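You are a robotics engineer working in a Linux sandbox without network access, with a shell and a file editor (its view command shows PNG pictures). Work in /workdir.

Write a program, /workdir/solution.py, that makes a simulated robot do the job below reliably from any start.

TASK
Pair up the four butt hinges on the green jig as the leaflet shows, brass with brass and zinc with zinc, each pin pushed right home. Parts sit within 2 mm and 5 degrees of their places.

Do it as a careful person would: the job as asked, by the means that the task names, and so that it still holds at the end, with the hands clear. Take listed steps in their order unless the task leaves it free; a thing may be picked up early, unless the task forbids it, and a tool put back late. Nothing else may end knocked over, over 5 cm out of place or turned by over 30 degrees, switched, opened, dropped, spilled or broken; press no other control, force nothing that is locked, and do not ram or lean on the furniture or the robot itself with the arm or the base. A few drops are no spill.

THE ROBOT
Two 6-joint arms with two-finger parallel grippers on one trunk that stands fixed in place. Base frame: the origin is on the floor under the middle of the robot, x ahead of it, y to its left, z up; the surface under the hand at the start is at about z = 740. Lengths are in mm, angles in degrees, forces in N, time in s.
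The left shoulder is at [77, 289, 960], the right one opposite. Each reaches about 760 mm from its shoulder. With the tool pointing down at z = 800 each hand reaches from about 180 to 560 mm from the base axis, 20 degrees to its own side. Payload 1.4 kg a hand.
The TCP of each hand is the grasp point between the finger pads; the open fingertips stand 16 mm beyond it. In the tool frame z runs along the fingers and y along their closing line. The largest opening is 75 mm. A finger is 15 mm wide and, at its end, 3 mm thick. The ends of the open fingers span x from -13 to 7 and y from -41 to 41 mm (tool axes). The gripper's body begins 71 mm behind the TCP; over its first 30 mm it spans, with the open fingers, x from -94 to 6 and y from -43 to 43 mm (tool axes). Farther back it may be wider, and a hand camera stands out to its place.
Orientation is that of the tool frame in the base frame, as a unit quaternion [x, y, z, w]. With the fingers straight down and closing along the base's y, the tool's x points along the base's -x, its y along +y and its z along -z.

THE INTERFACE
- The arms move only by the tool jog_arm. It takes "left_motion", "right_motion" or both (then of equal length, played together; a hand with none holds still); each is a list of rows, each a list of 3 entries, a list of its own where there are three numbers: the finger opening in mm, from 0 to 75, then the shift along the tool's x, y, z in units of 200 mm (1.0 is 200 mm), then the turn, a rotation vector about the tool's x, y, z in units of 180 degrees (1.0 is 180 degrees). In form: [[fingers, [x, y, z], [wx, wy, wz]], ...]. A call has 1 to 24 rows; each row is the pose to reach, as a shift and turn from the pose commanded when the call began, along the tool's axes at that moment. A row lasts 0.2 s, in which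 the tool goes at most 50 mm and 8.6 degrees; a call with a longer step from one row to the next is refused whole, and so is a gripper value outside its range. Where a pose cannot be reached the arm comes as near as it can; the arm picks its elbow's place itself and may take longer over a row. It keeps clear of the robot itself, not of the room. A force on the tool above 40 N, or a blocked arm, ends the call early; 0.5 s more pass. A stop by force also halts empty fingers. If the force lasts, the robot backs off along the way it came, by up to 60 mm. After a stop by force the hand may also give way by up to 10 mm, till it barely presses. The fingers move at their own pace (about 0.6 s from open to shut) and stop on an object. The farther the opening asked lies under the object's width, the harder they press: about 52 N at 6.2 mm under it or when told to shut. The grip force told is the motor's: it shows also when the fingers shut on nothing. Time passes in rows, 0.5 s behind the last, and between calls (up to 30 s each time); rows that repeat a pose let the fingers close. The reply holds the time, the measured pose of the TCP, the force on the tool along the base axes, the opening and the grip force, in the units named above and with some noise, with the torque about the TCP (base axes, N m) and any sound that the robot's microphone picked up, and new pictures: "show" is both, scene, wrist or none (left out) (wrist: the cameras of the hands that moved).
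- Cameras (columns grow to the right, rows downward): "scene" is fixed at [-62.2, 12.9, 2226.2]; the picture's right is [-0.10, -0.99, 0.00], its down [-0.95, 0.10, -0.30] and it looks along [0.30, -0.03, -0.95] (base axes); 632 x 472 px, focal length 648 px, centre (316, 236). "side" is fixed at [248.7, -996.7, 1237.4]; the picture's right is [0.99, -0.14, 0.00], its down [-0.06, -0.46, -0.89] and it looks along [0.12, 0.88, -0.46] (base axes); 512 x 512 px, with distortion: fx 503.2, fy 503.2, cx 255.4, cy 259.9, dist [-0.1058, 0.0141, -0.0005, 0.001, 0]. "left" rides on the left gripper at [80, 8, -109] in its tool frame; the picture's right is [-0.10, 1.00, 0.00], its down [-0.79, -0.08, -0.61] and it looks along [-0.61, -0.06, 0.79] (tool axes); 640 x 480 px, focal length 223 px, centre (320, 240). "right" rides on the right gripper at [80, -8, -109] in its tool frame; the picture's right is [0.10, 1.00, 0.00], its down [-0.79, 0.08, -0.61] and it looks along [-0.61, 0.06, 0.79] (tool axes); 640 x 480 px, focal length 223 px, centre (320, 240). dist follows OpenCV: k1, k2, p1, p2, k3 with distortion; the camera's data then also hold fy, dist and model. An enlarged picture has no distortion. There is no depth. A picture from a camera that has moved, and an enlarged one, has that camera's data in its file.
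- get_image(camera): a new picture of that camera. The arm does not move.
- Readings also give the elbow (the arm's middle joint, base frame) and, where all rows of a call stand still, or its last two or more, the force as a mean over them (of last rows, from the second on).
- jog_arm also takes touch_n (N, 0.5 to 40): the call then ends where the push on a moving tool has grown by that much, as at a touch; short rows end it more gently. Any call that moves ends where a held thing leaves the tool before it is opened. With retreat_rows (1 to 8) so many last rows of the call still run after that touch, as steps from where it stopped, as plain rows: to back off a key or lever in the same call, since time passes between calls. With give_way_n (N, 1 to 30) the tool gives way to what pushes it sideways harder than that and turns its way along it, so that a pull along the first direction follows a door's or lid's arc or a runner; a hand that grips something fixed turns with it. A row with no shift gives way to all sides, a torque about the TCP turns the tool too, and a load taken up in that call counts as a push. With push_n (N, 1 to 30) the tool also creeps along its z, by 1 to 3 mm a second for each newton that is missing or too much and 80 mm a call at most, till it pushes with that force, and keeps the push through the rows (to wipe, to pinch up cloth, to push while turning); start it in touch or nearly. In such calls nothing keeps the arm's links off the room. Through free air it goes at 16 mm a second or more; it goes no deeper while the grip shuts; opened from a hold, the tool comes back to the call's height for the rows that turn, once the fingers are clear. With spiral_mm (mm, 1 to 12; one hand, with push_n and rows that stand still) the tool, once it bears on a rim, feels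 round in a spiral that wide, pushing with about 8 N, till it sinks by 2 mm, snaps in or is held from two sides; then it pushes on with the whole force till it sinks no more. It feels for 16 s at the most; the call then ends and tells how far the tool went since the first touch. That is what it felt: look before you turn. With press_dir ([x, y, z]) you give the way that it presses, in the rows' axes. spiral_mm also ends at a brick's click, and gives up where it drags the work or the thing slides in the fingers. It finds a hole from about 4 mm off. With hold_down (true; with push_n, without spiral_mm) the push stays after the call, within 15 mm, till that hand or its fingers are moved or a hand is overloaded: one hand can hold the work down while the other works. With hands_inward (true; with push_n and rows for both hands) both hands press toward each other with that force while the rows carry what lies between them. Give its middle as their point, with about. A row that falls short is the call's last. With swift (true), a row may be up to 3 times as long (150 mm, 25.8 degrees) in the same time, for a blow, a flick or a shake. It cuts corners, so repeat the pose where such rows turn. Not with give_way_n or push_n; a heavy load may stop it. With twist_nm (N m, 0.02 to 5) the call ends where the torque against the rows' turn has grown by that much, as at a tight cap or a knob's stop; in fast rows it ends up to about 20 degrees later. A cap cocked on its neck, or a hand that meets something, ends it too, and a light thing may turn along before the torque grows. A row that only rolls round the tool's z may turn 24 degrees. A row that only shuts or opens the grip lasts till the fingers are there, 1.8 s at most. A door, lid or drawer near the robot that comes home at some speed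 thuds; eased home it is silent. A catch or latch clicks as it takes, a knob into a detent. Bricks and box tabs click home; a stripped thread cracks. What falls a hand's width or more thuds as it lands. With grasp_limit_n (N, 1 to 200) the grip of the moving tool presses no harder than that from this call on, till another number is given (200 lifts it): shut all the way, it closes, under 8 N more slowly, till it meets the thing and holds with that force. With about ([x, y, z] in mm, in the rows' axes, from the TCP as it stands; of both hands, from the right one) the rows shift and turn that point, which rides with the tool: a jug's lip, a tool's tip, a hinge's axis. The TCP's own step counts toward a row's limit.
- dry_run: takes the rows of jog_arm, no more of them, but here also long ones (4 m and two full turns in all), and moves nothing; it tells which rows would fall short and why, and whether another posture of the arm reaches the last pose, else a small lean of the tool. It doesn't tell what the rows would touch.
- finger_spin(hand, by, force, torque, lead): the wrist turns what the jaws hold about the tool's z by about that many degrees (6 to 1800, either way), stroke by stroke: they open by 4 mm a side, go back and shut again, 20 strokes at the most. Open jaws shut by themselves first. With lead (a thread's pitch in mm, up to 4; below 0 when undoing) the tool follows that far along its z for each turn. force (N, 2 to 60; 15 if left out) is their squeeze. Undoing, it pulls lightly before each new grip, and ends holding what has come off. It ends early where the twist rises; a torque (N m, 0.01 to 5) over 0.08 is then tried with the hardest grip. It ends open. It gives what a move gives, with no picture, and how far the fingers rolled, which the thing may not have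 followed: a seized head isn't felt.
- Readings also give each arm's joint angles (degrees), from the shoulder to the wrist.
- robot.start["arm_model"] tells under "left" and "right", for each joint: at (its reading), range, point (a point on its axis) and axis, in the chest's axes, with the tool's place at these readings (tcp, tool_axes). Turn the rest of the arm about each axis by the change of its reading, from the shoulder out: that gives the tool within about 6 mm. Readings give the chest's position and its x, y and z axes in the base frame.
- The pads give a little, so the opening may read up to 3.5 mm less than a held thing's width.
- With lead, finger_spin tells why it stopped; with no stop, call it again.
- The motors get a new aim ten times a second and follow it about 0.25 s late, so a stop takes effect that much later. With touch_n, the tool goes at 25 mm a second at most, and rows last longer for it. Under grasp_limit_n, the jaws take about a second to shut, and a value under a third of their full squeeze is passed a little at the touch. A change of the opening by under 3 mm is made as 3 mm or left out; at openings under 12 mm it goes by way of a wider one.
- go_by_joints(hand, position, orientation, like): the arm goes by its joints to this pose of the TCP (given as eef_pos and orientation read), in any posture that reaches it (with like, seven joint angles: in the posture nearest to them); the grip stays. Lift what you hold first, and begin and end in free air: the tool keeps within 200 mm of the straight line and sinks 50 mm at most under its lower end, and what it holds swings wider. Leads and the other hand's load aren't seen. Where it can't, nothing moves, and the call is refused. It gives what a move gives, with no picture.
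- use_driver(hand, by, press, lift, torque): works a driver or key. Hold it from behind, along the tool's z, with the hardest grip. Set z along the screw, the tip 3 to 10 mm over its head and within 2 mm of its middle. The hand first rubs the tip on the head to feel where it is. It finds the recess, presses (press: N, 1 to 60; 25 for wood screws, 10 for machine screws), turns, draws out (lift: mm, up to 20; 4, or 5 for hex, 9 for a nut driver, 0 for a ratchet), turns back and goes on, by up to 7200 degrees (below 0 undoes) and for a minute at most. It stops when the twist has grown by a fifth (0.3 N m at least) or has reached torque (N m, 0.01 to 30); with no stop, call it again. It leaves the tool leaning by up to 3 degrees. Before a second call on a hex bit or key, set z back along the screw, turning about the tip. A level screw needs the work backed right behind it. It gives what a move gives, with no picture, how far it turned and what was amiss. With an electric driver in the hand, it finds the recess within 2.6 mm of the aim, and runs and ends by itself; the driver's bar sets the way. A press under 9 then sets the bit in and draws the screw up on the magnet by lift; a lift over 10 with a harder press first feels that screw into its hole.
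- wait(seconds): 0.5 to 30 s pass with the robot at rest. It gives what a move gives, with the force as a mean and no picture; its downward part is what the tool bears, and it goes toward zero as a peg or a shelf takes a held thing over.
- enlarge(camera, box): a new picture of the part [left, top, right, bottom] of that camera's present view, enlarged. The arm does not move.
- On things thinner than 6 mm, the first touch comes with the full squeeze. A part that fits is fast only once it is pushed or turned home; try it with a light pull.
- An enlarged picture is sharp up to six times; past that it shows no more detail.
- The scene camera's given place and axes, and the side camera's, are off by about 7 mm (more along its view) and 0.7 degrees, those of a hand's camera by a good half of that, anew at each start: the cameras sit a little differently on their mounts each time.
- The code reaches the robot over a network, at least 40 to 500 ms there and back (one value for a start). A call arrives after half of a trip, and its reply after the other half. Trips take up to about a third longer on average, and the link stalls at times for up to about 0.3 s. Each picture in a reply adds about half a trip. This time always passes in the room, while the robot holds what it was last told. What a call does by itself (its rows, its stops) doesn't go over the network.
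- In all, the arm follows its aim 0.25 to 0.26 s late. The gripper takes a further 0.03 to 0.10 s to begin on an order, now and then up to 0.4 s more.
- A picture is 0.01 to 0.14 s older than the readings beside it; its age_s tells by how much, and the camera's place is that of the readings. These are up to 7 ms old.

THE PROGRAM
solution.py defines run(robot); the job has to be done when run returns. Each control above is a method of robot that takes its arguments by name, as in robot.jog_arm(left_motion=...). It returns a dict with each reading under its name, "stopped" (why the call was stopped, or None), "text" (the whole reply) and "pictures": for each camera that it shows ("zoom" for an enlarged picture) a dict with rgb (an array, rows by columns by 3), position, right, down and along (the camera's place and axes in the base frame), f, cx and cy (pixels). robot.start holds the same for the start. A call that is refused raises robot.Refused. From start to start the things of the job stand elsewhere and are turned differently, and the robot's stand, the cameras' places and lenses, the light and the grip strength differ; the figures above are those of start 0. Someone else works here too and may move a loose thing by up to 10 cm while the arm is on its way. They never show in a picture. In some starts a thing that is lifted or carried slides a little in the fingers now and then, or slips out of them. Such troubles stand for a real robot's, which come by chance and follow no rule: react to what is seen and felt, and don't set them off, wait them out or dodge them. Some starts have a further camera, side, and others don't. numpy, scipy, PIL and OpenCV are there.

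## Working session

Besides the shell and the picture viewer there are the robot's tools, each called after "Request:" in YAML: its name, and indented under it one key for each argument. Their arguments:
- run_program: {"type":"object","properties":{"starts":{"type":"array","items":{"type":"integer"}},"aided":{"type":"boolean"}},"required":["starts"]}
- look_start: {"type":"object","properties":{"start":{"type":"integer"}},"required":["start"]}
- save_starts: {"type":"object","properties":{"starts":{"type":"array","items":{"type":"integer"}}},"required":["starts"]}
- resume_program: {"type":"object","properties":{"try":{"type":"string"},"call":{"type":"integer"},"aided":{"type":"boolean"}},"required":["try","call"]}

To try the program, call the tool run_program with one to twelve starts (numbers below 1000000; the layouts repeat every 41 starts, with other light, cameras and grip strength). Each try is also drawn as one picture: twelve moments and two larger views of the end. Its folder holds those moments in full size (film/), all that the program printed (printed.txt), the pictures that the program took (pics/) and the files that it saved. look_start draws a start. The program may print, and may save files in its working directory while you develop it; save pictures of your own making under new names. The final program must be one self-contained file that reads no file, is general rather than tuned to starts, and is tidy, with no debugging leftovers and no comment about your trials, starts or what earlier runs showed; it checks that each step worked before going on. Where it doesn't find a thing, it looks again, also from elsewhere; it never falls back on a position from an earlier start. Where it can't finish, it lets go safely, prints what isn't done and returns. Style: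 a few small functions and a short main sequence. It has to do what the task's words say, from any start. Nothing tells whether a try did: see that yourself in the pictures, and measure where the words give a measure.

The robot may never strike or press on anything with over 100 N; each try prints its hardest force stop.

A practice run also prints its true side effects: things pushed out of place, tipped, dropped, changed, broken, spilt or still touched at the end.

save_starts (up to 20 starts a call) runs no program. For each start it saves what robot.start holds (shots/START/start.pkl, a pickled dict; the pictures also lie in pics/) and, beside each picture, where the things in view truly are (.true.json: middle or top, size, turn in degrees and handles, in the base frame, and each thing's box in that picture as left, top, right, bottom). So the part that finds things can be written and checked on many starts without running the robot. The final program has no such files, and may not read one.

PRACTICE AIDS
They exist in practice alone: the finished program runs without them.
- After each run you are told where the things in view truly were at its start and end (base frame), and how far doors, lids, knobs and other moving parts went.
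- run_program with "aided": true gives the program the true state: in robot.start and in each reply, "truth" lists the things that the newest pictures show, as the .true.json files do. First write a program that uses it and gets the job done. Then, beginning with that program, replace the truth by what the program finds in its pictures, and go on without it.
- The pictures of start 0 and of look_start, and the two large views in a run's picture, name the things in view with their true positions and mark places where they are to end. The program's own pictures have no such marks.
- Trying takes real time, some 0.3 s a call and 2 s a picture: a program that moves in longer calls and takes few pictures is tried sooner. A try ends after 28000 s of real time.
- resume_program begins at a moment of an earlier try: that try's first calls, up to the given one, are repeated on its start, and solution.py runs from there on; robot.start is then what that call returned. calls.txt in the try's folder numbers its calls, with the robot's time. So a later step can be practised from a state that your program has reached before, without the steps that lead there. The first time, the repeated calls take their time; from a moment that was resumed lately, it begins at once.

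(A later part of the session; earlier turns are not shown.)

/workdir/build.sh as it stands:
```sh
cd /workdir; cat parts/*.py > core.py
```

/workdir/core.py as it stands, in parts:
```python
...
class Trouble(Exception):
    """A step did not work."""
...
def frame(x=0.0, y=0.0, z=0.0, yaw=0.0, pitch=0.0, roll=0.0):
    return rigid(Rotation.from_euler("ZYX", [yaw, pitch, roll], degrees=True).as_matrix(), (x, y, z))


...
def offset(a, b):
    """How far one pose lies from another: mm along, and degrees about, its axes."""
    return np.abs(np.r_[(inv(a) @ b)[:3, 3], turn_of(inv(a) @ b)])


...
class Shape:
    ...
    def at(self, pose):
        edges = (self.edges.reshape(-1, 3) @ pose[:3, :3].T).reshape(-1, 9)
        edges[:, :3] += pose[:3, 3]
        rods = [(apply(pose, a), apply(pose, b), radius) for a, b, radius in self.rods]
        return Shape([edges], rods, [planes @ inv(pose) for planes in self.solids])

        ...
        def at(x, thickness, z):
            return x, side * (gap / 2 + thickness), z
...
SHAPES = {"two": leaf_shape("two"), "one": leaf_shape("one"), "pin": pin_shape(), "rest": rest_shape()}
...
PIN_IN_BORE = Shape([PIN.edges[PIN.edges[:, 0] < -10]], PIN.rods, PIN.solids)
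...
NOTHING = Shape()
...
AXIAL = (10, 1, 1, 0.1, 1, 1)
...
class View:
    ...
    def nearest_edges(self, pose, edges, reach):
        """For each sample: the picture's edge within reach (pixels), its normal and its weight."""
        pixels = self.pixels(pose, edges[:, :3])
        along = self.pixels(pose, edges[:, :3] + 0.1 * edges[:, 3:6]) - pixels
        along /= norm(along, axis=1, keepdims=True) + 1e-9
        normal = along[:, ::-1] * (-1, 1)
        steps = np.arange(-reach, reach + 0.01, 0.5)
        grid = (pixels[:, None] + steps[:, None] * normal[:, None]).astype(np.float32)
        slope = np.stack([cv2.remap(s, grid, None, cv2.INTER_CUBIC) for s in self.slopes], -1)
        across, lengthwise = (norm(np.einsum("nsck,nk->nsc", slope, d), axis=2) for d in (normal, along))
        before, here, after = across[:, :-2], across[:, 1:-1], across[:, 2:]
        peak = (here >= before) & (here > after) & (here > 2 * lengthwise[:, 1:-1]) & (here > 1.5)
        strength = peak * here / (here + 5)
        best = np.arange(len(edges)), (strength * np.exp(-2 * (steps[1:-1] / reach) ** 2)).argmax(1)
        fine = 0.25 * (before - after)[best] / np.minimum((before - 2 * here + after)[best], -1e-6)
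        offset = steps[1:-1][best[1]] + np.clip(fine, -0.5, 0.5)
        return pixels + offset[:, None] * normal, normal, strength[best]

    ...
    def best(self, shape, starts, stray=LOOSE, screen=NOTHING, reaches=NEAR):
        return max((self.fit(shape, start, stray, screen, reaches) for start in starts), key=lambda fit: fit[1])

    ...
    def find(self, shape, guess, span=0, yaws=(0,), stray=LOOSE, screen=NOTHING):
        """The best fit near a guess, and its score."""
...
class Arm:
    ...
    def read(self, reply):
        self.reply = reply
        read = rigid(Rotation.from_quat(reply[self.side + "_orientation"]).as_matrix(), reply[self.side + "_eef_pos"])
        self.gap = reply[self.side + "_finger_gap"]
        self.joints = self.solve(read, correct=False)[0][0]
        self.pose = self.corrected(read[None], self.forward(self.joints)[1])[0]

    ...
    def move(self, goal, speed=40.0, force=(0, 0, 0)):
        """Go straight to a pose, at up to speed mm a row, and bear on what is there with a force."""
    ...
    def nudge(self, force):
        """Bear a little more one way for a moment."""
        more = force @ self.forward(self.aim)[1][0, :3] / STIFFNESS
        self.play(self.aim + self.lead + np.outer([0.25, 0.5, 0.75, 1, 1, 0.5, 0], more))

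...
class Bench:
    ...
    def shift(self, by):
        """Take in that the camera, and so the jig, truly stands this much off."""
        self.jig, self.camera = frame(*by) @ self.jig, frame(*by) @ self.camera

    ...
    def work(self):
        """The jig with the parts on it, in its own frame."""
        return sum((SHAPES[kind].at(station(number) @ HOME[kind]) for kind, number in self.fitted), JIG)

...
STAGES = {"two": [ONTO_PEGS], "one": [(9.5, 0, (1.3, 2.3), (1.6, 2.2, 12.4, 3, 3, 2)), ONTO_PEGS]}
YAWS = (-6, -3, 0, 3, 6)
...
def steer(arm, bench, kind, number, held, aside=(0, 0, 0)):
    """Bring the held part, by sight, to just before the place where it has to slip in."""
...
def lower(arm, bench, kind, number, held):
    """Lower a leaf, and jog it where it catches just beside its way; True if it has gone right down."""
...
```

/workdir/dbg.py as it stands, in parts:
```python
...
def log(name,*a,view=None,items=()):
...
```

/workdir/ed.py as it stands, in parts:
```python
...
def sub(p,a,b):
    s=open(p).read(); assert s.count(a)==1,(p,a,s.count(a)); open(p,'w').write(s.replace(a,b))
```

```bash
cd /workdir && cat parts/c_arm.py parts/d_bench.py
```

```text
# ---------------------------------------------------------------- moving

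JOINTS = [0, 1, 3, 4, 5, 6]                                   # the readings that belong to real joints
STIFFNESS = np.array([80, 80, 80, 15, 10, 10]) * 1000.0       # N mm per radian
FRICTION = np.radians([0.33, 0.9, 0.5, 0.35, 0.45, 0.5])      # how far each joint's aim leads before it slips
MARGIN = np.radians([[5, -5], [8, -5], [24, -8], [5, -8], [15, -15], [8, -8]])
DOWN = frame(pitch=180)                                       # fingers down, closing along y


def between(a, b):
    """The poses that lead from a to b, in steps that are short enough for a row."""
    shift, turn = (inv(a) @ b)[:3, 3], np.radians(turn_of(inv(a) @ b))
    count = int(max(norm(shift) / 45, np.degrees(norm(turn)) / 8)) + 1
    return [a @ rigid(spin(share * turn), share * shift) for share in np.arange(1, count + 1) / count]


class Arm:
    """One arm. Its poses are the readings, corrected by the errors that its camera has seen."""

    def __init__(self, robot, side):
        self.robot, self.side, self.sign = robot, side, 1 if side == "left" else -1
        model, chest = robot.start["arm_model"][side], np.array(robot.start["chest position"])
        self.zero, self.limits = (np.radians(model[key])[JOINTS] for key in ("at", "range"))
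        self.axes, self.pivots = np.array(model["axis"])[JOINTS], np.array(model["point"])[JOINTS] + chest
        self.axes /= norm(self.axes, axis=1, keepdims=True)
        self.tool = rigid(Rotation.from_matrix(np.array(model["tool_axes"]).T).as_matrix(), model["tcp"] + chest)
        self.twist = np.zeros(3)        # how far the wrist's joints truly stand from their readings
        self.opening = 75.0
        self.read(robot.start)
        self.mount = inv(self.pose) @ camera_pose(robot.start["pictures"][side])
        self.aim, self.lead = self.joints, np.zeros(6)

    def forward(self, joints):
        """The tool's poses and Jacobians for rows of joint angles."""
        joints = np.atleast_2d(joints)
        pose, axes, pivots = np.tile(np.eye(4), (len(joints), 1, 1)), [], []
        for axis, pivot, angle in zip(self.axes, self.pivots, (joints - self.zero).T):
            axes.append(pose[:, :3, :3] @ axis)
            pivots.append(pose[:, :3, :3] @ pivot + pose[:, :3, 3])
            step = np.tile(np.eye(4), (len(joints), 1, 1))
            step[:, :3, :3] = spin(angle[:, None] * axis)
            step[:, :3, 3] = pivot - step[:, :3, :3] @ pivot
            pose = pose @ step
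        pose = pose @ self.tool
        return pose, np.concatenate([np.cross(axes, pose[:, :3, 3] - pivots), axes], 2).transpose(1, 2, 0)

    def corrected(self, poses, jacobians):
        poses = poses.copy()
        poses[:, :3, :3] = spin(jacobians[:, 3:, 3:] @ self.twist) @ poses[:, :3, :3]
        return poses

    def solve(self, goals, correct=True):
        """Joint angles for some poses, and which of the poses are within easy reach."""
        goals = np.reshape(goals, (-1, 4, 4))
        joints = np.tile(np.radians([0, 40, 85, 50, 90, 0]), (len(goals), 1))
        for _ in range(18):
            poses, jacobians = self.forward(joints)
            poses = self.corrected(poses, jacobians) if correct else poses
            turn = turn_of(goals[:, :3, :3] @ poses[:, :3, :3].transpose(0, 2, 1))
            miss = np.c_[goals[:, :3, 3] - poses[:, :3, 3], np.radians(turn)]
            step = np.linalg.solve(jacobians + 1e-6 * np.eye(6), miss[..., None])[..., 0]
            joints += step / np.maximum(1, np.abs(step).max(1, keepdims=True) / 0.5)
            joints[:, :5] = np.clip(joints[:, :5], *self.limits[:5].T)
            joints[:, 5] = (joints[:, 5] + np.pi) % (2 * np.pi) - np.pi
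        low, high = (self.limits + MARGIN).T
        return joints, (norm(miss, axis=1) < 0.1) & ((joints > low) & (joints < high)).all(1)

    def read(self, reply):
        self.reply = reply
        read = rigid(Rotation.from_quat(reply[self.side + "_orientation"]).as_matrix(), reply[self.side + "_eef_pos"])
        self.gap = reply[self.side + "_finger_gap"]
        self.joints = self.solve(read, correct=False)[0][0]
        self.pose = self.corrected(read[None], self.forward(self.joints)[1])[0]

    def true_up(self, turn):
        """Take in that the hand truly stands turned by this much; return the change of its pose."""
        before = self.pose
        self.twist += np.linalg.solve(self.forward(self.joints)[1][0, 3:, 3:], turn)
        self.read(self.reply)
        return self.pose @ inv(before)

    def play(self, aims, straighten=0.0):
        """Send the motors' aim through rows of joint angles; False if the arm was stopped."""
        path, goals = [self.forward(self.aim + self.lead)[0][0]], self.forward(aims)[0]
        goals[:, :3, 3] += straighten
        for goal in goals:
            path += between(path[-1], goal)
        for first in range(0, len(path) - 1, 24):
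            steps = inv(path[first]) @ path[first + 1:first + 25]
            rows = [[self.opening, list(step[:3, 3] / 200), list(turn_of(step) / 180)] for step in steps]
            self.read(self.robot.jog_arm(**{self.side + "_motion": rows}))
            if self.reply["stopped"]:
                self.aim, self.lead = self.joints, np.zeros(6)
                return False
        return True

    def skirt(self, points, ends):
        """Bend a path so that it comes no nearer to the shoulder than its ends are."""
        out, room = (points - self.pivots[0]) * (1, 1, 0), min(330, *norm((ends - self.pivots[0])[:, :2], axis=1))
        return points + out * np.maximum(0, room / norm(out, axis=1, keepdims=True) - 1)

    def move(self, goal, speed=40.0, force=(0, 0, 0)):
        """Go straight to a pose, at up to speed mm a row, and bear on what is there with a force."""
        end = self.solve(goal)[0][0]
        end = end + self.forward(end)[1][0, :3].T @ force / STIFFNESS
        lead = np.where(np.abs(end - self.aim) > FRICTION, np.sign(end - self.aim) * FRICTION, self.lead)
        ends = self.forward([self.aim, end])[0][:, :3, 3]
        count = int(max(norm(ends[1] - ends[0]) / speed, np.degrees(norm(end - self.aim)) / 5)) + 1
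        share = np.arange(1, count + 1)[:, None] / count
        aims = self.aim + share * (end - self.aim)
        straighten = self.skirt(ends[0] + share * (ends[1] - ends[0]), ends) - self.forward(aims)[0][:, :3, 3]
        if self.play(aims + lead, straighten):
            self.aim, self.lead = end, lead

    def approach(self, goal, way, trust=1.0):
        """Come to a pose with each joint moving as it will when the tool goes on along a way.

        Friction then acts the same each time, so that the miss can be taken out of the next move, as far as
        it is trusted to recur.
        """
        end = self.solve(goal)[0][0]
        rate = np.linalg.solve(self.forward(end)[1][0], np.r_[way, 0, 0, 0])
        lead = np.sign(rate + 0.0003) * FRICTION
        left = np.r_[1, np.linspace(1, 0, 8) ** 2][:, None]
        aims = end + lead - left * (2.5 * lead + np.sign(lead) * np.radians(0.9) + 5 * rate)
        if self.play(np.vstack([(self.aim + self.lead + aims[0]) / 2, aims])):
            self.aim, self.lead = end + trust * (self.joints - end), lead

    def nudge(self, force):
        """Bear a little more one way for a moment."""
        more = force @ self.forward(self.aim)[1][0, :3] / STIFFNESS
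        self.play(self.aim + self.lead + np.outer([0.25, 0.5, 0.75, 1, 1, 0.5, 0], more))

    def rise(self, height, speed=15.0):
        self.move(frame(z=max(0.0, height - self.pose[2, 3])) @ self.pose, speed)

    def reach(self, goal, speed):
        """Move through free air, and make sure that the hand gets there."""
        for _ in range(2):
            self.move(goal, speed)
            if self.reply["stopped"]:
                raise Trouble(self.reply["stopped"])
            if norm((self.pose - goal)[:3, 3]) < 25:
                return
            log("   STOP short", inv(goal) @ self.pose, self.reply["text"][:300])
            self.aim = self.joints
        raise Trouble("the hand does not get there")

    def travel(self, goal):
        """Go to a pose over the top of the things on the bench."""
        height = max(goal[2, 3], TABLE + 80)
        if self.pose[2, 3] < height - 15:
            self.rise(height)
        self.reach(frame(z=height - goal[2, 3]) @ goal, 30.0)
        if height > goal[2, 3]:
            self.reach(goal, 15.0)

    def grip(self, opening):
        self.opening = float(opening)
        self.play([self.aim + self.lead] * 3)

    def holds(self):
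        return self.opening == 0 and 2 < self.gap < 18

    def park(self):
        self.aim = self.joints
        self.rise(TABLE + 130, 30)
        self.move(frame(150, 560 * self.sign, TABLE + 200, yaw=65 * self.sign) @ DOWN)

    def look(self, points):
        camera = self.pose @ self.mount
        return View(enlarged(self.robot, self.side, camera, points), camera, finger_shape(self.gap).at(self.pose))


# ---------------------------------------------------------------- the bench

MIDDLE = {"two": frame(y=19.5), "one": frame(y=-19.5), "pin": frame(30), "rest": frame()}
LYING = {"two": frame(), "one": frame(), "pin": frame(z=7)}                            # on a flat top
HOME = {"two": frame(), "one": frame(), "pin": frame(-HALF_LENGTH, 0, KNUCKLE)}       # in a station's frame
TRUNK = Shape(solids=[block((-200, 172), (-440, 440), (TABLE, 870))])
Part = namedtuple("Part", "kind pose score")


class Bench:
    """What is known of the work: the jig, the parts that sit on it, and the loose ones."""

    def __init__(self, robot, span):
        self.robot, self.camera = robot, camera_pose(robot.start["pictures"]["scene"])
        self.fitted, self.loose, self.astray = set(), [], {}
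        guess = frame(490, 0, TABLE + JIG_HEIGHT)
        view = self.look(guess, span + 30, span + 230)
        starts = view.search(JIG, guess, span, np.arange(-(span // 17), span // 17 + 1), 4, cell=2.0)
        self.jig, score = max((view.find(JIG, start, stray=LEVEL) for start in starts), key=lambda fit: fit[1])
        if score < 0.3:
            raise Trouble("the jig is not in sight")
        sight = (self.jig - self.camera)[:3, 3]
        self.shift(sight * (TABLE + JIG_HEIGHT - self.jig[2, 3]) / sight[2])

    def shift(self, by):
        """Take in that the camera, and so the jig, truly stands this much off."""
        self.jig, self.camera = frame(*by) @ self.jig, frame(*by) @ self.camera

    def look(self, pose, dx, dy):
        return View(enlarged(self.robot, "scene", self.camera, patch(pose, dx, dy)), self.camera)

    def work(self):
        """The jig with the parts on it, in its own frame."""
        return sum((SHAPES[kind].at(station(number) @ HOME[kind]) for kind, number in self.fitted), JIG)

    def side(self, sign):
        return frame(self.jig[0, 3], self.jig[1, 3] + 270 * sign, TABLE)

    def survey(self, sign):
        """Find the leaves and the rest on one side of the bench."""
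        view = self.look(self.side(sign), 290, 330)
        found = [part for kind in ("two", "one", "rest") for part in hunt(view, kind, self.side(sign), 330)]
        self.loose = distinct(part for part in found if part.score > (0.35 if part.kind == "rest" else 0.5)
                              and self.is_off_jig(centre(part), 0))
        return view

    def is_off_jig(self, spot, room):
        x, y = apply(inv(self.jig), spot[:3, 3])[:2]
        return abs(x - 8) > 46 + room or abs(y) > 225 + room

    def is_free(self, spot):
        """Is there room to lay a leaf down here?"""
        return spot[0, 3] > 285 and self.is_off_jig(spot, 48) and all(
            apart(spot, centre(part)) > 92 + 20 * (part.kind == "rest") for part in self.loose)

    def strays(self, view, kind, spot, span, levels=(0,)):
        """Parts that have fallen near a spot: on the bench, or at a higher level on the jig."""
        homes = [self.jig @ station(number) @ HOME[kind] @ MIDDLE[kind] for done, number in self.fitted if done == kind]
        found = []
        for level in levels:
            parts = hunt(view, kind, frame(z=level) @ spot @ LYING[kind], span, range(0, 360, 5), 2.0, TILTED)
            found += [part for part in parts
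                      if centre(part)[0, 3] > 215 and self.is_off_jig(centre(part), 0) == (level == 0)]
        return [part for part in found if all(norm(offset(home, centre(part))[[0, 1, 5]]) > 12 for home in homes)]

    def obstacles(self, part):
        others = [SHAPES[other.kind].at(other.pose) for other in self.loose if apart(centre(other), centre(part)) > 50]
        return sum(others, self.work().at(self.jig))


def centre(part):
    return part.pose @ MIDDLE[part.kind]


def hunt(view, kind, plane, span, yaws=range(0, 360, 6), cell=2.0, stray=FLAT):
    """What may be parts of one kind that lie on a plane."""
    starts = view.search(SHAPES[kind], plane, span, yaws, 6, cell=cell)
    return [Part(kind, *view.recognise(kind, start, stray=stray)) for start in starts]


def distinct(parts):
    """Of the parts that would lie in the same place, the one that fits best."""
    kept = []
    for part in sorted(parts, key=lambda part: -part.score):
        room = {"pin": 20, "rest": 60}.get(part.kind, 40)
        if all(apart(centre(part), centre(other)) > max(room, 60 * (other.kind == "rest")) for other in kept):
            kept.append(part)
    return kept


def calibrate(arm, bench, height):
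    """Over the jig, learn where the hand's camera sits and how the hand truly stands."""
    spot = station(1.5 - 1.5 * arm.sign)
    arm.opening = 60.0
    arm.travel(bench.jig @ spot @ frame(-25, 0, height, pitch=-20) @ DOWN)
    view = arm.look(apply(arm.pose, list(product((-30, 10), (-48, 48), (-25, 20)))))
    view.screen = NOTHING
    starts = [arm.pose @ frame(*shift) for shift in product((-10, -5, 0, 5, 10), (-7, 0, 7), (-8, 0, 8))]
    fingers, score = view.best(finger_shape(arm.gap), starts, SHIFTED)
    log("fingers", inv(arm.pose) @ fingers, score, view=view, items=[(finger_shape(arm.gap), fingers)])
    if score > 0.35:
        arm.mount = inv(fingers) @ arm.pose @ arm.mount
    view = arm.look(patch(bench.jig @ spot @ frame(y=-30 * arm.sign), 70, 120))
    guesses = [bench.jig @ spot @ frame(0, 0, 0, 0, *lean) @ inv(spot) for lean in product((0, -3, 3), repeat=2)]
    starts = [start for guess in guesses for start in view.search(JIG, guess, 45, range(-6, 7, 2), 3, cell=1.5)]
    seen, score = view.best(JIG, starts, reaches=WIDE)
    log("jig", seen, score, view=view, items=[(JIG, seen)])
    if score < 0.5:
        raise Trouble(f"the {arm.side} hand does not see the jig")
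    arm.jig = arm.true_up(np.radians(turn_of(bench.jig @ inv(seen)))) @ seen
    arm.park()


# ---------------------------------------------------------------- planning a grasp

OPEN = 28.0                 # the fingers' opening round a knuckle or a pin's head
HAND = np.array([(x, side * y, z) for side in (1, -1) for x, y, z in (
    (6, 17, 16), (-7, 17, 16), (6, 20, 3), (-17, 18, 3), (6, 22, -10), (-27, 20, -10), (6, 30, -28), (-45, 24, -28),
    (6, 40, -45), (-62, 30, -45), (12, 48, -62), (-94, 48, -62), (75, 20, -100), (105, 20, -115))])


def grasps(kind):
    """Ways to hold a part, as the tool's poses in its frame, and how awkward each is."""
    poses, costs = [], []
    spots = {"two": (24, -25), "one": (0,), "pin": (0,)}[kind]
    for spot, flip, tilt, roll in product(spots, (0, 180), range(-10, 45, 5), (0, 6, -6, 12, -12)):
        depth = 5.5 if kind == "pin" else KNUCKLE - PLATE - 8.5 * abs(np.sin(np.radians(roll)))
        inset = (depth - 6 * np.sin(np.radians(abs(tilt)))) / np.cos(np.radians(tilt))
        axis = frame(tilt / 6 - 12) if kind == "pin" else frame(spot, 0, KNUCKLE)
        poses.append(axis @ frame(roll=roll) @ frame(yaw=flip, pitch=-tilt) @ DOWN @ frame(z=inset - FINGERTIP))
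        costs.append(((tilt - 15) / 12) ** 2 + (roll / 5) ** 2 + (spot * (flip - 90) > 0))
    return np.array(poses), np.array(costs)


def strain(arm, tools, obstacles=NOTHING):
    """How hard it is to come down to each of the tool's poses; infinite where it can't be done."""
    joints, low = arm.solve(tools)
    high = arm.solve(frame(z=45) @ tools)[1]
    points = np.einsum("nij,kj->nki", tools[:, :3, :3], HAND) + tools[:, None, :3, 3]
    stretch = (np.maximum(0, 58 - np.degrees(joints[:, 2])) / 13) ** 2
    touches = obstacles.contains(points, 2.0).sum(1) + obstacles.contains(points, -2.0).sum(1)
    return np.where(low & high & ~TRUNK.contains(points, 3.0).any(1), stretch + 20 * touches, np.inf)


def plan(arm, bench, part, goals):
    """The best grasp for taking a part to its goals, and where to lay it down on the way, if anywhere."""
    holds, costs = grasps(part.kind)
    obstacles = bench.obstacles(part)
    taking = costs + strain(arm, part.pose @ holds, obstacles)
    fitting = np.max([strain(arm, goal @ holds) for goal in goals], 0)
    direct = taking + fitting
    best = (direct.min(), holds[direct.argmin()], None)
    if best[0] > (30 if part.kind == "pin" else 5) + (costs + fitting).min():
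        first, second = np.argsort(taking)[:12], np.argsort(costs + fitting)[:12]
        spots = [frame(*centre(part)[:2, 3], TABLE)] + [
            frame(bench.jig[0, 3] + x, bench.jig[1, 3] + y * arm.sign, TABLE)
            for x in (-100, -140, -180, -50, 0) for y in range(80, 460, 40)]
        spots = [spot for spot in spots if bench.is_free(spot)]
        for spot in sorted(spots, key=lambda spot: apart(spot, centre(part)))[:14]:
            lying = LYING[part.kind] @ inv(MIDDLE[part.kind])
            lays = np.array([spot @ frame(yaw=yaw) @ lying for yaw in range(0, 360, 20)])
            tools = (lays[:, None] @ holds[np.r_[first, second]]).reshape(-1, 4, 4)
            both = strain(arm, tools, obstacles).reshape(len(lays), 2, -1) + (taking[first], (costs + fitting)[second])
            total = both.min(2).sum(1) + 3 + apart(spot, centre(part)) / 100
            total += [(yaw_of(lay) / 120) ** 2 for lay in lays]
            if total.min() < best[0]:
                best = (total.min(), holds[first[both[total.argmin(), 0].argmin()]], lays[total.argmin()])
    if not np.isfinite(best[0]):
        raise Trouble("there is no way to grasp it")
    log("plan", best)
    return best[1:]
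```

```bash
cd /workdir && cat parts/e_job.py; cat stub.py; cat ed.py
```

```text
# ---------------------------------------------------------------- handling the parts

# For each part: where it waits before its home, which point has to hit, and how far that may be off.
ENTRY = {"two": (frame(z=10), frame(y=36), (1.1, 1.1, 3, 2, 2, 1.2)),
         "one": (frame(z=18), frame(), (0.7, 1.1, 3, 2, 2, 1.2)),
         "pin": (frame(-PIN_LENGTH - 6), frame(PIN_LENGTH), (5, 1.2, 1.2, 180, 1.5, 1.5))}
SEATED = np.array([1.2, 1.2, 1.5, 3, 3, 1.5])
# How a leaf is lowered: to which height, with what force, jogged by which forces, and how near to its home.
ONTO_PEGS = (0, 1.5, (2, 3.5), SEATED)
STAGES = {"two": [ONTO_PEGS], "one": [(9.5, 0, (1.3, 2.3), (1.6, 2.2, 12.4, 3, 3, 2)), ONTO_PEGS]}
YAWS = (-6, -3, 0, 3, 6)
METALS = ("brass", "brass", "zinc", "zinc")
NAMES = {"two": "two-knuckle leaf", "one": "one-knuckle leaf", "pin": "pin"}


def locate(arm, kind, guess, span):
    """Find a loose part with the hand's camera, also if it leans on something."""
    view, fits = arm.look(patch(guess @ MIDDLE[kind], 42 + span, 32 + span)), []
    turns = [(0, 0, 0), (0, 20, 0), (0, -20, 0)] + ([(180, 0, 0)] if kind == "pin" else [(0, 0, 20), (0, 0, -20)])
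    for rise, turn in product((0, 14, -12, 28), turns):
        start = frame(z=rise) @ guess @ MIDDLE[kind] @ frame(0, 0, 0, *turn) @ inv(MIDDLE[kind])
        fits.append(view.recognise(kind, start, span, YAWS))
        if fits[-1][1] > 0.67:
            break
    pose, score = max(fits, key=lambda fit: fit[1])
    log("locate", pose, score, len(fits), view=view, items=[(SHAPES[kind], pose)])
    if score < 0.58:
        raise Missing("it is not where it was")
    return pose


def pick(arm, kind, pose, hold):
    """Take a part with this grasp and lift it; return its pose in the hand."""
    arm.approach(frame(z=18) @ pose @ hold, (0, 0, -1))
    pose = locate(arm, kind, pose, 6)
    arm.move(pose @ hold, 4.0, force=(0, 0, 0 if kind == "pin" else -0.7))
    log("down", inv(pose @ hold) @ arm.pose)
    arm.grip(0)
    log("gripped", arm.gap, inv(pose @ hold) @ arm.pose)
    arm.taken = arm.pose
    arm.move(frame(z=60) @ pose @ hold, 8.0)
    return in_hand(arm, kind, inv(hold))


def in_hand(arm, kind, held, view=None):
    """The pose of the held part in the hand."""
    if not arm.holds():
        raise Trouble("it is not in the fingers")
    guess = arm.pose @ held
    view = view or arm.look(patch(guess @ MIDDLE[kind], 50, 40))
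    pose, score = view.find(SHAPES[kind], guess, 5, (-3, 0, 3))
    log("held", inv(guess) @ pose, score, view=view, items=[(SHAPES[kind], pose)])
    if score < 0.35:
        raise Trouble("it does not sit right in the fingers")
    return inv(arm.pose) @ pose


def look_at_station(arm, kind, number):
    spot = arm.jig @ station(number)
    area = patch(spot @ frame(y=-40 * arm.sign), 55, 110) if kind == "pin" else patch(spot, 55, 85)
    return arm.look(np.vstack([area, patch(arm.pose @ frame(z=10), 20, 20)]))


def find_home(arm, bench, view, kind, number, pose, span=0):
    """Find the jig in a view that shows a part at this pose; return the part's home."""
    work, screen = bench.work(), SHAPES[kind].at(pose)
    jig, score = view.find(work, arm.jig, span, screen=screen)
    if score < 0.52:
        guesses = [frame(z=rise) @ arm.jig for rise in (0, -8, 8)]
        starts = [start for guess in guesses for start in view.search(work, guess, 20, (-3, 0, 3), 3, screen, 1.5)]
        jig, score = view.best(work, [jig] + guesses + starts, screen=screen, reaches=WIDE)
        log("wide", score)
    log("home", inv(jig @ station(number) @ HOME[kind]) @ pose, score, jig, view=view, items=[(bench.work(), jig, screen), (SHAPES[kind], pose)])
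    if score < 0.4:
        raise Trouble("the hand does not see the jig")
    arm.jig = jig
    return jig @ station(number) @ HOME[kind]


def observe(arm, bench, kind, number, held, span=0):
    """From one picture: the part's home, and its pose in the hand."""
    view = look_at_station(arm, kind, number)
    held = in_hand(arm, kind, held, view)
    home = find_home(arm, bench, view, kind, number, arm.pose @ held, span)
    if kind == "one" and not 2 < offset(home, arm.pose @ held)[2] < 15.5:      # while not bearing on its mate
        mate, score = view.find(SHAPES["two"], home, 20, YAWS, screen=SHAPES[kind].at(arm.pose @ held))
        log("mate", inv(home) @ mate, score)
        if score < 0.4 or not (offset(home, mate) < 1.6 * SEATED).all():
            bench.fitted.remove(("two", number))
            bench.astray["two", number] = Part("two", mate, score)
            raise Trouble("the other leaf has come off its pegs")
    return home, held


def inspect(arm, bench, kind, number):
    """From above a station: a part's home, and where the part lies that was left there."""
    view, guess = look_at_station(arm, kind, number), arm.jig @ station(number) @ HOME[kind]
    home = find_home(arm, bench, view, kind, number, guess, 6)
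    if kind == "pin":
        screen = bench.work().at(arm.jig)
        pose, score = view.best(PIN_IN_BORE, [home @ frame(-x) for x in range(0, 72, 3)], AXIAL, screen)
    else:
        screen = NOTHING
        pose, score = view.find(SHAPES[kind], home, 8, YAWS)
    log("inspect", inv(home) @ pose, score, view=view, items=[(SHAPES[kind], pose, screen)])
    if score < 0.35:
        raise Trouble("it is not at its station")
    return home, pose


def steer(arm, bench, kind, number, held, aside=(0, 0, 0)):
    """Bring the held part, by sight, to just before the place where it has to slip in."""
    before, nose, allowed = ENTRY[kind]
    home, way = arm.jig @ station(number) @ HOME[kind], -before[:3, 3] / norm(before[:3, 3])
    before = frame(*aside) @ before
    for room, trust in [(7, 1.0), (0, 0.6), (0, 0.45)] + [(0, 0.35)] * 4:
        arm.approach(home @ before @ frame(*-room * way) @ inv(held), way, trust)
        home, held = observe(arm, bench, kind, number, held, 10)
        if not room and (offset(home @ before @ nose, arm.pose @ held @ nose) < allowed).all():
            break
    return home, held


def let_go(arm):
    arm.grip(OPEN - 4)
    arm.move(frame(z=45) @ arm.pose, 10.0)


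def lay_down(arm, kind, held, pose):
    arm.travel(frame(z=30) @ pose @ inv(held))
    arm.move(pose @ inv(in_hand(arm, kind, held)), 4.0, force=(0, 0, -3.0))
    let_go(arm)


def lower(arm, bench, kind, number, held):
    """Lower a leaf, and jog it where it catches just beside its way; True if it has gone right down."""
    home, held = steer(arm, bench, kind, number, held)
    for height, press, jogs, allowed in STAGES[kind]:
        arm.move(home @ frame(z=height) @ inv(held), 3.0, force=(0, 0, -press))
        for jog in (*jogs, None):
            home, held = observe(arm, bench, kind, number, held)
            if (offset(home, arm.pose @ held) < allowed).all():
                break
            miss = (home - arm.pose @ held)[:3, 3] * (1, 1, 0)
            if jog is None or norm(miss) > 2.3:
                arm.move(home @ frame(z=20) @ inv(held), 4.0)
                return False
            arm.nudge(jog * miss / norm(miss))
    return True


def seat_leaf(arm, bench, kind, number, held):
    """Set a leaf on its pegs."""
    arm.travel(arm.jig @ station(number) @ frame(z=40) @ inv(held))
    if not any(lower(arm, bench, kind, number, held) for _ in range(8)):
        raise Trouble("it does not go onto its pegs")
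    let_go(arm)
    home, pose = inspect(arm, bench, kind, number)
    if not (offset(home, pose) < SEATED).all():
        bench.astray[kind, number] = Part(kind, pose, 1.0)
        raise Trouble("it does not lie flat on its pegs")


def seat_pin(arm, bench, kind, number, held):
    """Start a pin in its bore and push it home."""
    started, tip, clear = frame(13 - PIN_LENGTH), frame(PIN_LENGTH), frame(-PIN_LENGTH - 18)
    arm.travel(arm.jig @ station(number) @ HOME[kind] @ clear @ inv(held))
    aside = np.array([0, 0, 0.9])          # the tip sinks a little as the arm sets out
    for _ in range(5):
        home, held = steer(arm, bench, kind, number, held, aside)
        arm.move(home @ frame(*aside) @ started @ inv(held), 3.0)
        with suppress(Trouble):
            if arm.holds():
                home, held = observe(arm, bench, kind, number, held)
            miss = (inv(home @ started @ tip) @ arm.pose @ held @ tip)[:3, 3]
            if not arm.holds() or (np.abs(miss) < (8, 3.5, 3.5)).all():
                break
            aside = np.clip(aside - miss * (0, 0.25, 0.25), -2.2, 2.2)
        arm.move(home @ clear @ inv(held), 5.0)
    else:
        raise Trouble("it does not find the bore")
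    push_home(arm, bench, number, home, held)


def push_home(arm, bench, number, home, held):
    """Push a pin that has started in its bore, till its head is seen against the knuckle."""
    for depth in (-42, -20):
        if arm.holds():
            arm.move(home @ frame(depth) @ inv(held), 4.0, force=(0, 0, -0.5))
            with suppress(Trouble):
                home = find_home(arm, bench, look_at_station(arm, "pin", number), "pin", number, arm.pose @ held)
    for force, allowed in ((6, 1.0), (8, 1.5), (10, 1.7), (10, 1.7)):
        for push in (force, 3):
            if arm.holds():
                arm.move(home @ inv(held), 4.0, force=(push, 0, -0.5))
        let_go(arm)
        home, pose = inspect(arm, bench, "pin", number)
        if offset(home, pose)[0] < allowed:
            return
        arm.approach(frame(z=18) @ pose @ inv(held), (0, 0, -1))
        arm.move(pose @ inv(held), 4.0)
        arm.grip(0)
    let_go(arm)
    print(f"Not done: the pin of station {number + 1} is in its bore, but not right home")


def sightings(arm, bench, kind, survey):
    """Views in which to seek a part, the likeliest first, what each seems to show, and the least score to trust."""
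    yield survey, [part for part in bench.loose if part.kind == kind], 0.5
    for rest in (part for part in bench.loose if (part.kind, kind) == ("rest", "pin")):
        view = bench.look(rest.pose, 70, 70)
        yield view, hunt(view, kind, rest.pose @ frame(z=REST_HEIGHT), 60, (-4, 0, 4, 176, 180, 184), 1.0), 0.36
    spots = [frame(x, y * arm.sign, TABLE) for y in (250, 50, 450) for x in (340, 520, 700)]
    for spot in spots:
        view = bench.look(spot, 140, 140)
        yield view, bench.strays(view, kind, spot, 110), 0.48
    for spot in spots:
        if arm.solve(frame(z=170) @ spot @ DOWN)[1][0]:
            arm.opening = 75.0
            arm.travel(frame(z=170) @ spot @ DOWN)
            view = arm.look(patch(spot, 140, 140))
            yield view, bench.strays(view, kind, spot, 110), 0.52


def candidates(arm, bench, kind, number, surveys):
    """Where a part may lie: first of all where one has turned up since the first survey, or was left astray."""
    if len(surveys) > 1:
        parts = bench.strays(surveys[-1].since(surveys[0]), kind, bench.side(arm.sign), 330, (0, JIG_HEIGHT + 4))
        log("strays", *[(part.pose, part.score) for part in distinct(parts)], view=surveys[-1], items=[(SHAPES[kind], part.pose) for part in distinct(parts)[:1]])
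        yield from (part for part in distinct(parts)[:1] if part.score > 0.3)
    if (kind, number) in bench.astray:
        yield bench.astray[kind, number]
    for view, parts, least in sightings(arm, bench, kind, surveys[-1]):
        log("parts", *[(part.pose, part.score, view.metal(SHAPES[kind], part.pose)) for part in distinct(parts) if part.score > 0.3], view=view, items=[(SHAPES[kind], part.pose) for part in distinct(parts) if part.score > 0.3])
        parts = [part for part in distinct(parts)
                 if part.score > least and view.metal(SHAPES[kind], part.pose) == METALS[number]]
        yield from sorted(parts, key=lambda part: apart(part.pose, bench.jig))


def fetch(arm, bench, part, home):
    """Take a part so that it can go to its home, if need be by way of a better place on the bench."""
    bench.loose = [other for other in bench.loose if other.kind == "rest" or apart(centre(other), centre(part)) > 30]
    for _ in range(5):
        hold, lay = plan(arm, bench, part, [home, home @ ENTRY[part.kind][0]])
        arm.opening = OPEN
        arm.travel(frame(z=45) @ part.pose @ hold)
        pose = locate(arm, part.kind, part.pose, 22)
        if offset(part.pose, pose)[[2, 4, 5] if part.kind == "pin" else [2, 3, 4, 5]].max() < 10:
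            held = pick(arm, part.kind, pose, hold)
            if lay is None:
                return held
            lay_down(arm, part.kind, held, pose := lay)
        part = part._replace(pose=pose)
    raise Trouble("there is no good way to grasp it")


def withdraw(arm):
    """Put back what the hand still holds, and take the hand out of the way."""
    if arm.holds():
        arm.rise(TABLE + 80)
        arm.move(frame(z=60) @ arm.taken, 20.0)
        arm.move(arm.taken, 6.0, force=(0, 0, -1.0))
    if arm.opening == 0:
        let_go(arm)
    arm.park()


def fit_part(arm, bench, kind, number):
    """Bring one part to its place on the jig, trying again where a step does not work."""
    surveys, tried = [], []
    for _ in range(12):
        if kind == "one" and ("two", number) not in bench.fitted:
            fit_part(arm, bench, "two", number)
            if ("two", number) not in bench.fitted:
                return
            surveys = []
        try:
            log("=====", kind, number)
            surveys.append(bench.survey(arm.sign))
            log("survey", *[(part.kind, part.pose, round(part.score, 2)) for part in bench.loose], view=surveys[-1], items=[(SHAPES[part.kind], part.pose) for part in bench.loose])
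            part = next((part for part in candidates(arm, bench, kind, number, surveys)
                         if sum(apart(centre(part), spot) < 10 for spot in tried) < 4), None)
            if part is None:
                return
            tried.append(centre(part))
            held = fetch(arm, bench, part, arm.jig @ station(number) @ HOME[kind])
            (seat_pin if kind == "pin" else seat_leaf)(arm, bench, kind, number, held)
            bench.fitted.add((kind, number))
            return
        except (Trouble, arm.robot.Refused) as trouble:
            print(f"station {number + 1}, {METALS[number]} {NAMES[kind]}: {trouble}")
            if isinstance(trouble, Missing):
                tried.append(tried[-1])
        finally:
            withdraw(arm)


def prepare(robot, arms):
    """Clear the view, find the jig, and let each hand learn its own errors."""
    for span, height in ((170, 60), (170, 80), (260, 70)):
        try:
            for arm in arms:
                arm.park()
            bench = Bench(robot, span)
            for arm in arms:
                calibrate(arm, bench, height)
            if apart(bench.jig, Bench(robot, span).jig) > 5:
                raise Trouble("the jig has moved")
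            bench.shift(((arms[0].jig + arms[1].jig) / 2 - bench.jig)[:3, 3])
            return bench
        except Trouble as trouble:
            print(trouble)
    for arm in arms:
        arm.park()
    return None


def run(robot):
    arms = [Arm(robot, "left"), Arm(robot, "right")]
    bench = prepare(robot, arms)
    if bench is None:
        return print("Not done: any of the hinges")
    stations = [0, 1, 2, 3]
    for kind in ("two", "one", "pin"):
        for number in stations:
            fit_part(arms[number // 2], bench, kind, number)
            log("state", arms, bench)
        stations = [number for number in stations if (kind, number) in bench.fitted]
    for kind, number in product(NAMES, range(4)):
        if (kind, number) not in bench.fitted:
            print(f"Not done: the {METALS[number]} {NAMES[kind]} of station {number + 1}")
import sys,pickle; sys.path.insert(0,'/workdir')
from dbg import *
def run(robot):
    robot=Spy(robot); core.run(robot); print('real',time.time()-STATE['t0'])
V,A,B,J,G=('parts/%s.py'%n for n in('b_vision','c_arm','d_bench','e_job','a_geometry'))
def sub(p,a,b):
    s=open(p).read(); assert s.count(a)==1,(p,a,s.count(a)); open(p,'w').write(s.replace(a,b))
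```

```bash
cd /workdir && python3 seq.py one 025 | cut -c1-330 | head -60; cat seq.py
```

```text
0 0:.. (-1.2,0.0,7.9) (-0.3,-0.1,0.4) (-0.2,0.2,-1.1)
0 1:.... (0.3,-1.3,14.5) (0.4,-1.4,14.5) (0.4,-1.3,14.5).. (-0.8,1.2,8.8) (-0.3,-0.2,0.3) (-0.3,0.1,-1.1)
0 2:.... (0.5,0.6,10.9) (0.1,-0.1,0.1) (-0.6,-0.0,-0.8)
0 3:...... (-0.0,0.6,8.8) (0.1,-0.2,0.1) (0.4,-0.2,0.1)
1 0:... (0.4,-0.4,9.5) (-0.2,-0.1,0.4) (-0.1,0.2,-0.7)
1 1:.. (-0.0,-1.0,9.8) (-0.2,-0.2,0.1) (-0.2,0.1,-0.6)
1 2:..... (1.4,1.2,14.6) (1.4,1.2,14.5) (0.9,0.9,14.5).. (1.6,0.5,14.6) (1.6,0.6,14.5) (1.5,0.7,14.5)... (1.7,0.4,14.5) (1.7,0.5,14.5) (1.7,0.6,14.5).... (-0.9,-0.1,8.0) (0.1,-0.3,0.2) (-0.3,0.6,-0.9)
1 3:.... (1.0,0.7,14.6) (1.1,0.7,14.6) (1.1,0.7,14.6).. (0.8,0.4,14.5) (0.9,0.4,14.5) (1.0,0.4,14.6).. (-0.7,-0.1,9.2) (-0.1,-0.3,0.6) (-0.4,0.5,-1.0)
11 0:... (0.3,-0.3,11.1) (-0.0,-0.3,0.7) (-0.5,0.4,-0.6)
11 1:..... (1.0,-1.1,14.6). (1.1,-1.2,14.6)...... (0.8,-0.5,14.6) (0.9,-0.6,14.6).. (0.3,-0.8,10.6) (-0.4,-0.4,0.2) (-0.5,0.7,-0.6)
11 2:.... (0.0,0.4,10.7) (-0.3,-0.4,0.3) (-0.1,0.3,-0.6)
11 3:.. (-1.0,0.2,14.5) (5.2,2.6,14.3). (-1.9,-1.3,14.6).. (-0.6,1.0,10.3) (-0.1,0.0,0.4) (0.3,0.2,-0.1)
15 0:....... (-0.3,0.1,11.1) (0.6,-0.2,-0.5) (-0.2,-0.3,-1.0)
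15 1:... (-0.5,-1.1,11.1) (-0.7,-0.9,4.2) (-0.1,-0.1,0.4) (-1.1,-0.5,-1.1)
15 2:... (-0.4,0.9,13.8) (-0.4,0.9,13.7) (-0.2,-1.7,7.2) (0.5,-0.3,-0.4) (-0.2,-0.1,-1.4)
15 3:.. (-1.0,0.1,14.2) (-0.6,0.6,8.3) (0.2,-0.2,0.2) (-0.5,0.4,-1.5)
17 0:.. (-0.1,-0.1,9.9) (-0.2,-0.3,3.7) (-0.3,-0.1,0.5) (-0.5,-1.0,-0.8)
17 1:.. (-0.4,-0.2,8.1) (-0.2,-0.5,3.7) (-0.1,-0.4,0.3) (-0.2,-0.9,-1.1)
17 2:.. (0.2,-0.6,10.2) (0.1,-0.3,0.3) (-0.6,0.2,-1.2)
17 3:.. (-0.7,0.3,7.9) (0.0,0.0,0.9) (0.9,1.3,0.7)
19 0:.. (-0.4,-0.1,8.2) (-0.1,-0.6,3.4) (0.6,-0.3,0.8) (0.0,-1.2,0.5)
19 1:..... (0.2,-0.9,11.8) (0.1,-1.0,2.3) (0.3,-0.4,0.9) (-0.5,0.2,-0.5)
19 2:... (0.8,0.5,14.6) (0.8,0.5,14.5) (0.9,0.5,14.5).. (0.6,0.6,14.6) (0.6,0.7,14.5) (0.7,0.6,14.5).. (-1.2,-1.4,7.0) (0.1,-0.2,0.1) (-0.7,-0.1,-1.0)
19 3:.. (-0.6,0.4,11.0) (-0.2,-0.0,0.3) (-0.1,-0.0,-1.2)
3 0:... (-0.7,0.2,8.5) (-0.2,0.0,0.5) (-0.9,-0.8,-0.7)
3 1:.... (-0.3,-0.4,8.9) (-0.3,-0.4,3.9) (-0.2,-0.1,0.2) (-0.5,-0.4,-0.6)
3 2:.. (-0.8,-0.4,9.0) (0.1,-0.4,0.4) (-0.7,1.1,-1.6)
3 3:... (-1.0,0.3,9.7) (0.0,-0.1,0.1) (-0.4,-0.7,-1.2)
8 0:.. (0.6,-0.3,11.1) (-0.1,-0.2,0.5) (-0.1,-0.3,-0.8)
8 1:.... (2.9,-1.2,14.4)... (3.9,-1.8,14.3)....... (1.1,-1.2,14.5) (1.1,-1.2,14.5) (1.2,-1.3,14.5)... (0.9,0.1,14.6) (1.0,-0.0,14.6).. (0.2,0.1,10.0) (-0.1,-0.1,0.2) (-0.3,-0.1,-0.3)
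8 2:......... (1.1,2.1,12.0) (1.1,2.2,11.8).... (2.3,0.9,14.5)....... (0.4,0.8,7.9) (-0.3,-0.4,0.4) (0.9,-1.2,-0.5)
8 3:..... (-0.9,-0.7,14.2) (-0.6,-0.0,7.9) (-0.2,-0.3,0.4) (-0.2,0.2,-0.8)
import sys,glob,re
want=sys.argv[1]
for pat in sys.argv[2:]:
  for d in sorted(glob.glob('runs/%s*'%pat)):
    s=None
    for l in list(open(d+'/out.txt'))+['0 0 ===== x 0']:
        w=l.split()
        if len(w)<3: continue
        if w[2]=='=====':
            if s and low>2: print(s)
            s='%s %s:'%(d[14:],w[4]) if w[3]==want else None; low=0
        if w[2]=='home' and s:
            v=[float(x) for x in re.findall(r'-?\d+\.\d',l[l.index('('):l.index(')')])]
            if v[2]<(14.7 if want=='one' else 6.5): s+=' (%.1f,%.1f,%.1f)'%tuple(v[:3]); low+=1
            else: s+='.'
```

```bash
cd /workdir && python3 seq.py two 025 | cut -c1-250 | head -40; mkdir -p keep && cp -r parts keep/parts_025 && cp core.py keep/core_025.py
```

```text
11 3:... (-0.7,0.2,4.1) (0.0,0.0,0.6) (-0.6,0.4,-0.5)
17 2:... (-0.4,0.7,4.3) (0.0,-0.0,0.6) (-0.1,0.5,-1.3)
8 2:.. (-0.2,0.2,3.4) (0.0,-0.2,0.3) (-0.4,0.1,0.0)
```

```bash
cd /workdir && python3 - <<'E'
from ed import *
sub(J,'''def lower(arm, bench, kind, number, held):
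    """Lower a leaf, and jog it where it catches just beside its way; True if it has gone right down."""
    home, held = steer(arm, bench, kind, number, held)
    for height, press, jogs, allowed in STAGES[kind]:
        arm.move(home @ frame(z=height) @ inv(held), 3.0, force=(0, 0, -press))
''','''def lower(arm, bench, kind, number, held, aside):
    """Lower a leaf, and jog it where it catches; if it does not go down, lift it again and return its miss."""
    home, held = steer(arm, bench, kind, number, held, aside)
    for height, press, jogs, allowed in STAGES[kind]:
        arm.move(home @ frame(*aside) @ frame(z=height) @ inv(held), 3.0, force=(0, 0, -press))
''')
sub(J,'''            miss = (home - arm.pose @ held)[:3, 3] * (1, 1, 0)
            if jog is None or norm(miss) > 2.3:
                arm.move(home @ frame(z=20) @ inv(held), 4.0)
                return False
            arm.nudge(jog * miss / norm(miss))
    return True
''','''            miss = (inv(home) @ arm.pose @ held)[:3, 3] * (1, 1, 0)
            if jog is None or norm(miss) > 2.3:
                arm.move(home @ frame(z=20) @ inv(held), 4.0)
                return miss
            arm.nudge(-jog * home[:3, :3] @ miss / norm(miss))
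    return None
''')
sub(J,'''    if not any(lower(arm, bench, kind, number, held) for _ in range(8)):
        raise Trouble("it does not go onto its pegs")
''','''    aside = np.array([-0.3 if kind == "one" else 0, 0, 0])      # the hand drifts outward as it sinks
    for _ in range(8):
        miss = lower(arm, bench, kind, number, held, aside)
        if miss is None:
            break
        aside = np.clip(aside - 0.3 * np.clip(miss, -1.5, 1.5), -1.0, 1.0)
    else:
        raise Trouble("it does not go onto its pegs")
''')
sub(J,"def steer(arm, bench, kind, number, held, aside=(0, 0, 0)):","def steer(arm, bench, kind, number, held, aside):")
E
sh build.sh
cat > final.py <<'E'
# strips the log lines from core.py -> final_solution.py
import re
s=open('/workdir/core.py').read()
s=''.join(l for l in s.splitlines(True) if not re.match(r'\s*log\(',l))
open('/workdir/final_solution.py','w').write(s)
E
python3 final.py; grep -n "log" final_solution.py; awk 'length>120{print FILENAME": "FNR": "length}' final_solution.py; python3 -m pyflakes final_solution.py; python3 -m pycodestyle --version; wc final_solution.py
```

```text
 1092  7123 53789 final_solution.py
python3.13: No module named pyflakes
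python3.13: No module named pycodestyle
```

```bash
cd /workdir && cat > lint.py <<'E'
import ast,sys,re
s=open(sys.argv[1]).read(); t=ast.parse(s)
loads={n.id for n in ast.walk(t) if isinstance(n,ast.Name) and isinstance(n.ctx,ast.Load)}
attrs={n.attr for n in ast.walk(t) if isinstance(n,ast.Attribute) and isinstance(n.ctx,ast.Load)}
for n in t.body:
    names=[]
    if isinstance(n,(ast.Import,ast.ImportFrom)): names=[a.asname or a.name for a in n.names]
    if isinstance(n,(ast.FunctionDef,ast.ClassDef)): names=[n.name]
    if isinstance(n,ast.Assign): names=[x.id for x in ast.walk(n) if isinstance(x,ast.Name) and isinstance(x.ctx,ast.Store)]
    for a in names:
        if a not in loads: print('unused global',a)
    if isinstance(n,ast.ClassDef):
        for m in n.body:
            if isinstance(m,ast.FunctionDef) and m.name not in attrs and not m.name.startswith('__'): print('unused method',m.name)
for n in ast.walk(t):
    if isinstance(n,ast.Attribute) and isinstance(n.ctx,ast.Store) and n.attr not in attrs: print('unused attr',n.attr)
    if isinstance(n,ast.FunctionDef):
        st={x.id for x in ast.walk(n) if isinstance(x,ast.Name) and isinstance(x.ctx,ast.Store)}|{a.arg for a in n.args.args}
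        ld={x.id for x in ast.walk(n) if isinstance(x,ast.Name) and isinstance(x.ctx,ast.Load)}
        if st-ld-{'_'}: print(n.name,'unused',st-ld-{'_'})
        if n.end_lineno-n.lineno>26: print(n.name,'long',n.end_lineno-n.lineno+1)
import builtins
defined={x.id for x in ast.walk(t) if isinstance(x,ast.Name) and isinstance(x.ctx,ast.Store)}|{x.name for x in ast.walk(t) if isinstance(x,(ast.FunctionDef,ast.ClassDef,ast.ExceptHandler))}|{x.arg for x in ast.walk(t) if isinstance(x,ast.arg)}|{a.asname or a.name for x in ast.walk(t) if isinstance(x,(ast.Import,ast.ImportFrom)) for a in x.names}
print('undefined',loads-defined-set(dir(builtins)))
E
python3 lint.py final_solution.py
```

```text
unused global run
undefined set()
```

```bash
cd /workdir && python3 - <<'E'
from ed import *
sub(J,'''        screen = bench.work().at(arm.jig)
        pose, score = view.best(PIN_IN_BORE, [home @ frame(-x) for x in range(0, 72, 3)], AXIAL, screen)
    else:
        screen = NOTHING
        pose, score = view.find(SHAPES[kind], home, 8, YAWS)
    log("inspect", inv(home) @ pose, score, view=view, items=[(SHAPES[kind], pose, screen)])
''','''        starts = [home @ frame(-x) for x in range(0, 72, 3)]
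        pose, score = view.best(PIN_IN_BORE, starts, AXIAL, bench.work().at(arm.jig))
    else:
        pose, score = view.find(SHAPES[kind], home, 8, YAWS)
    log("inspect", inv(home) @ pose, score, view=view, items=[(SHAPES[kind], pose)])
''')
sub(V,'''        offset = steps[1:-1][best[1]] + np.clip(fine, -0.5, 0.5)
        return pixels + offset[:, None] * normal, normal, strength[best]''','''        shift = steps[1:-1][best[1]] + np.clip(fine, -0.5, 0.5)
        return pixels + shift[:, None] * normal, normal, strength[best]''')
sub(J,'''        except Trouble as trouble:
            print(trouble)
''','''        except (Trouble, robot.Refused) as trouble:
            print(trouble)
''')
sub(J,'''        return print("Not done: any of the hinges")
''','''        print("Not done: none of the hinges is paired up")
        return
''')
sub(J,"# the hand drifts outward as it sinks","# aim short: soft joints yield outward")
sub(J,"# the tip sinks a little as the arm sets out","# aim high: soft joints let the tip sag")
sub(J,'''        print("Not done: none of the hinges is paired up")
        return
''','''        print("Not done: no hinge is paired up")
        return
''')
E
sh build.sh; python3 final.py; python3 lint.py final_solution.py; cp final_solution.py solution.py; python3 -c "import solution"
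```

```text
unused global run
undefined set()
```

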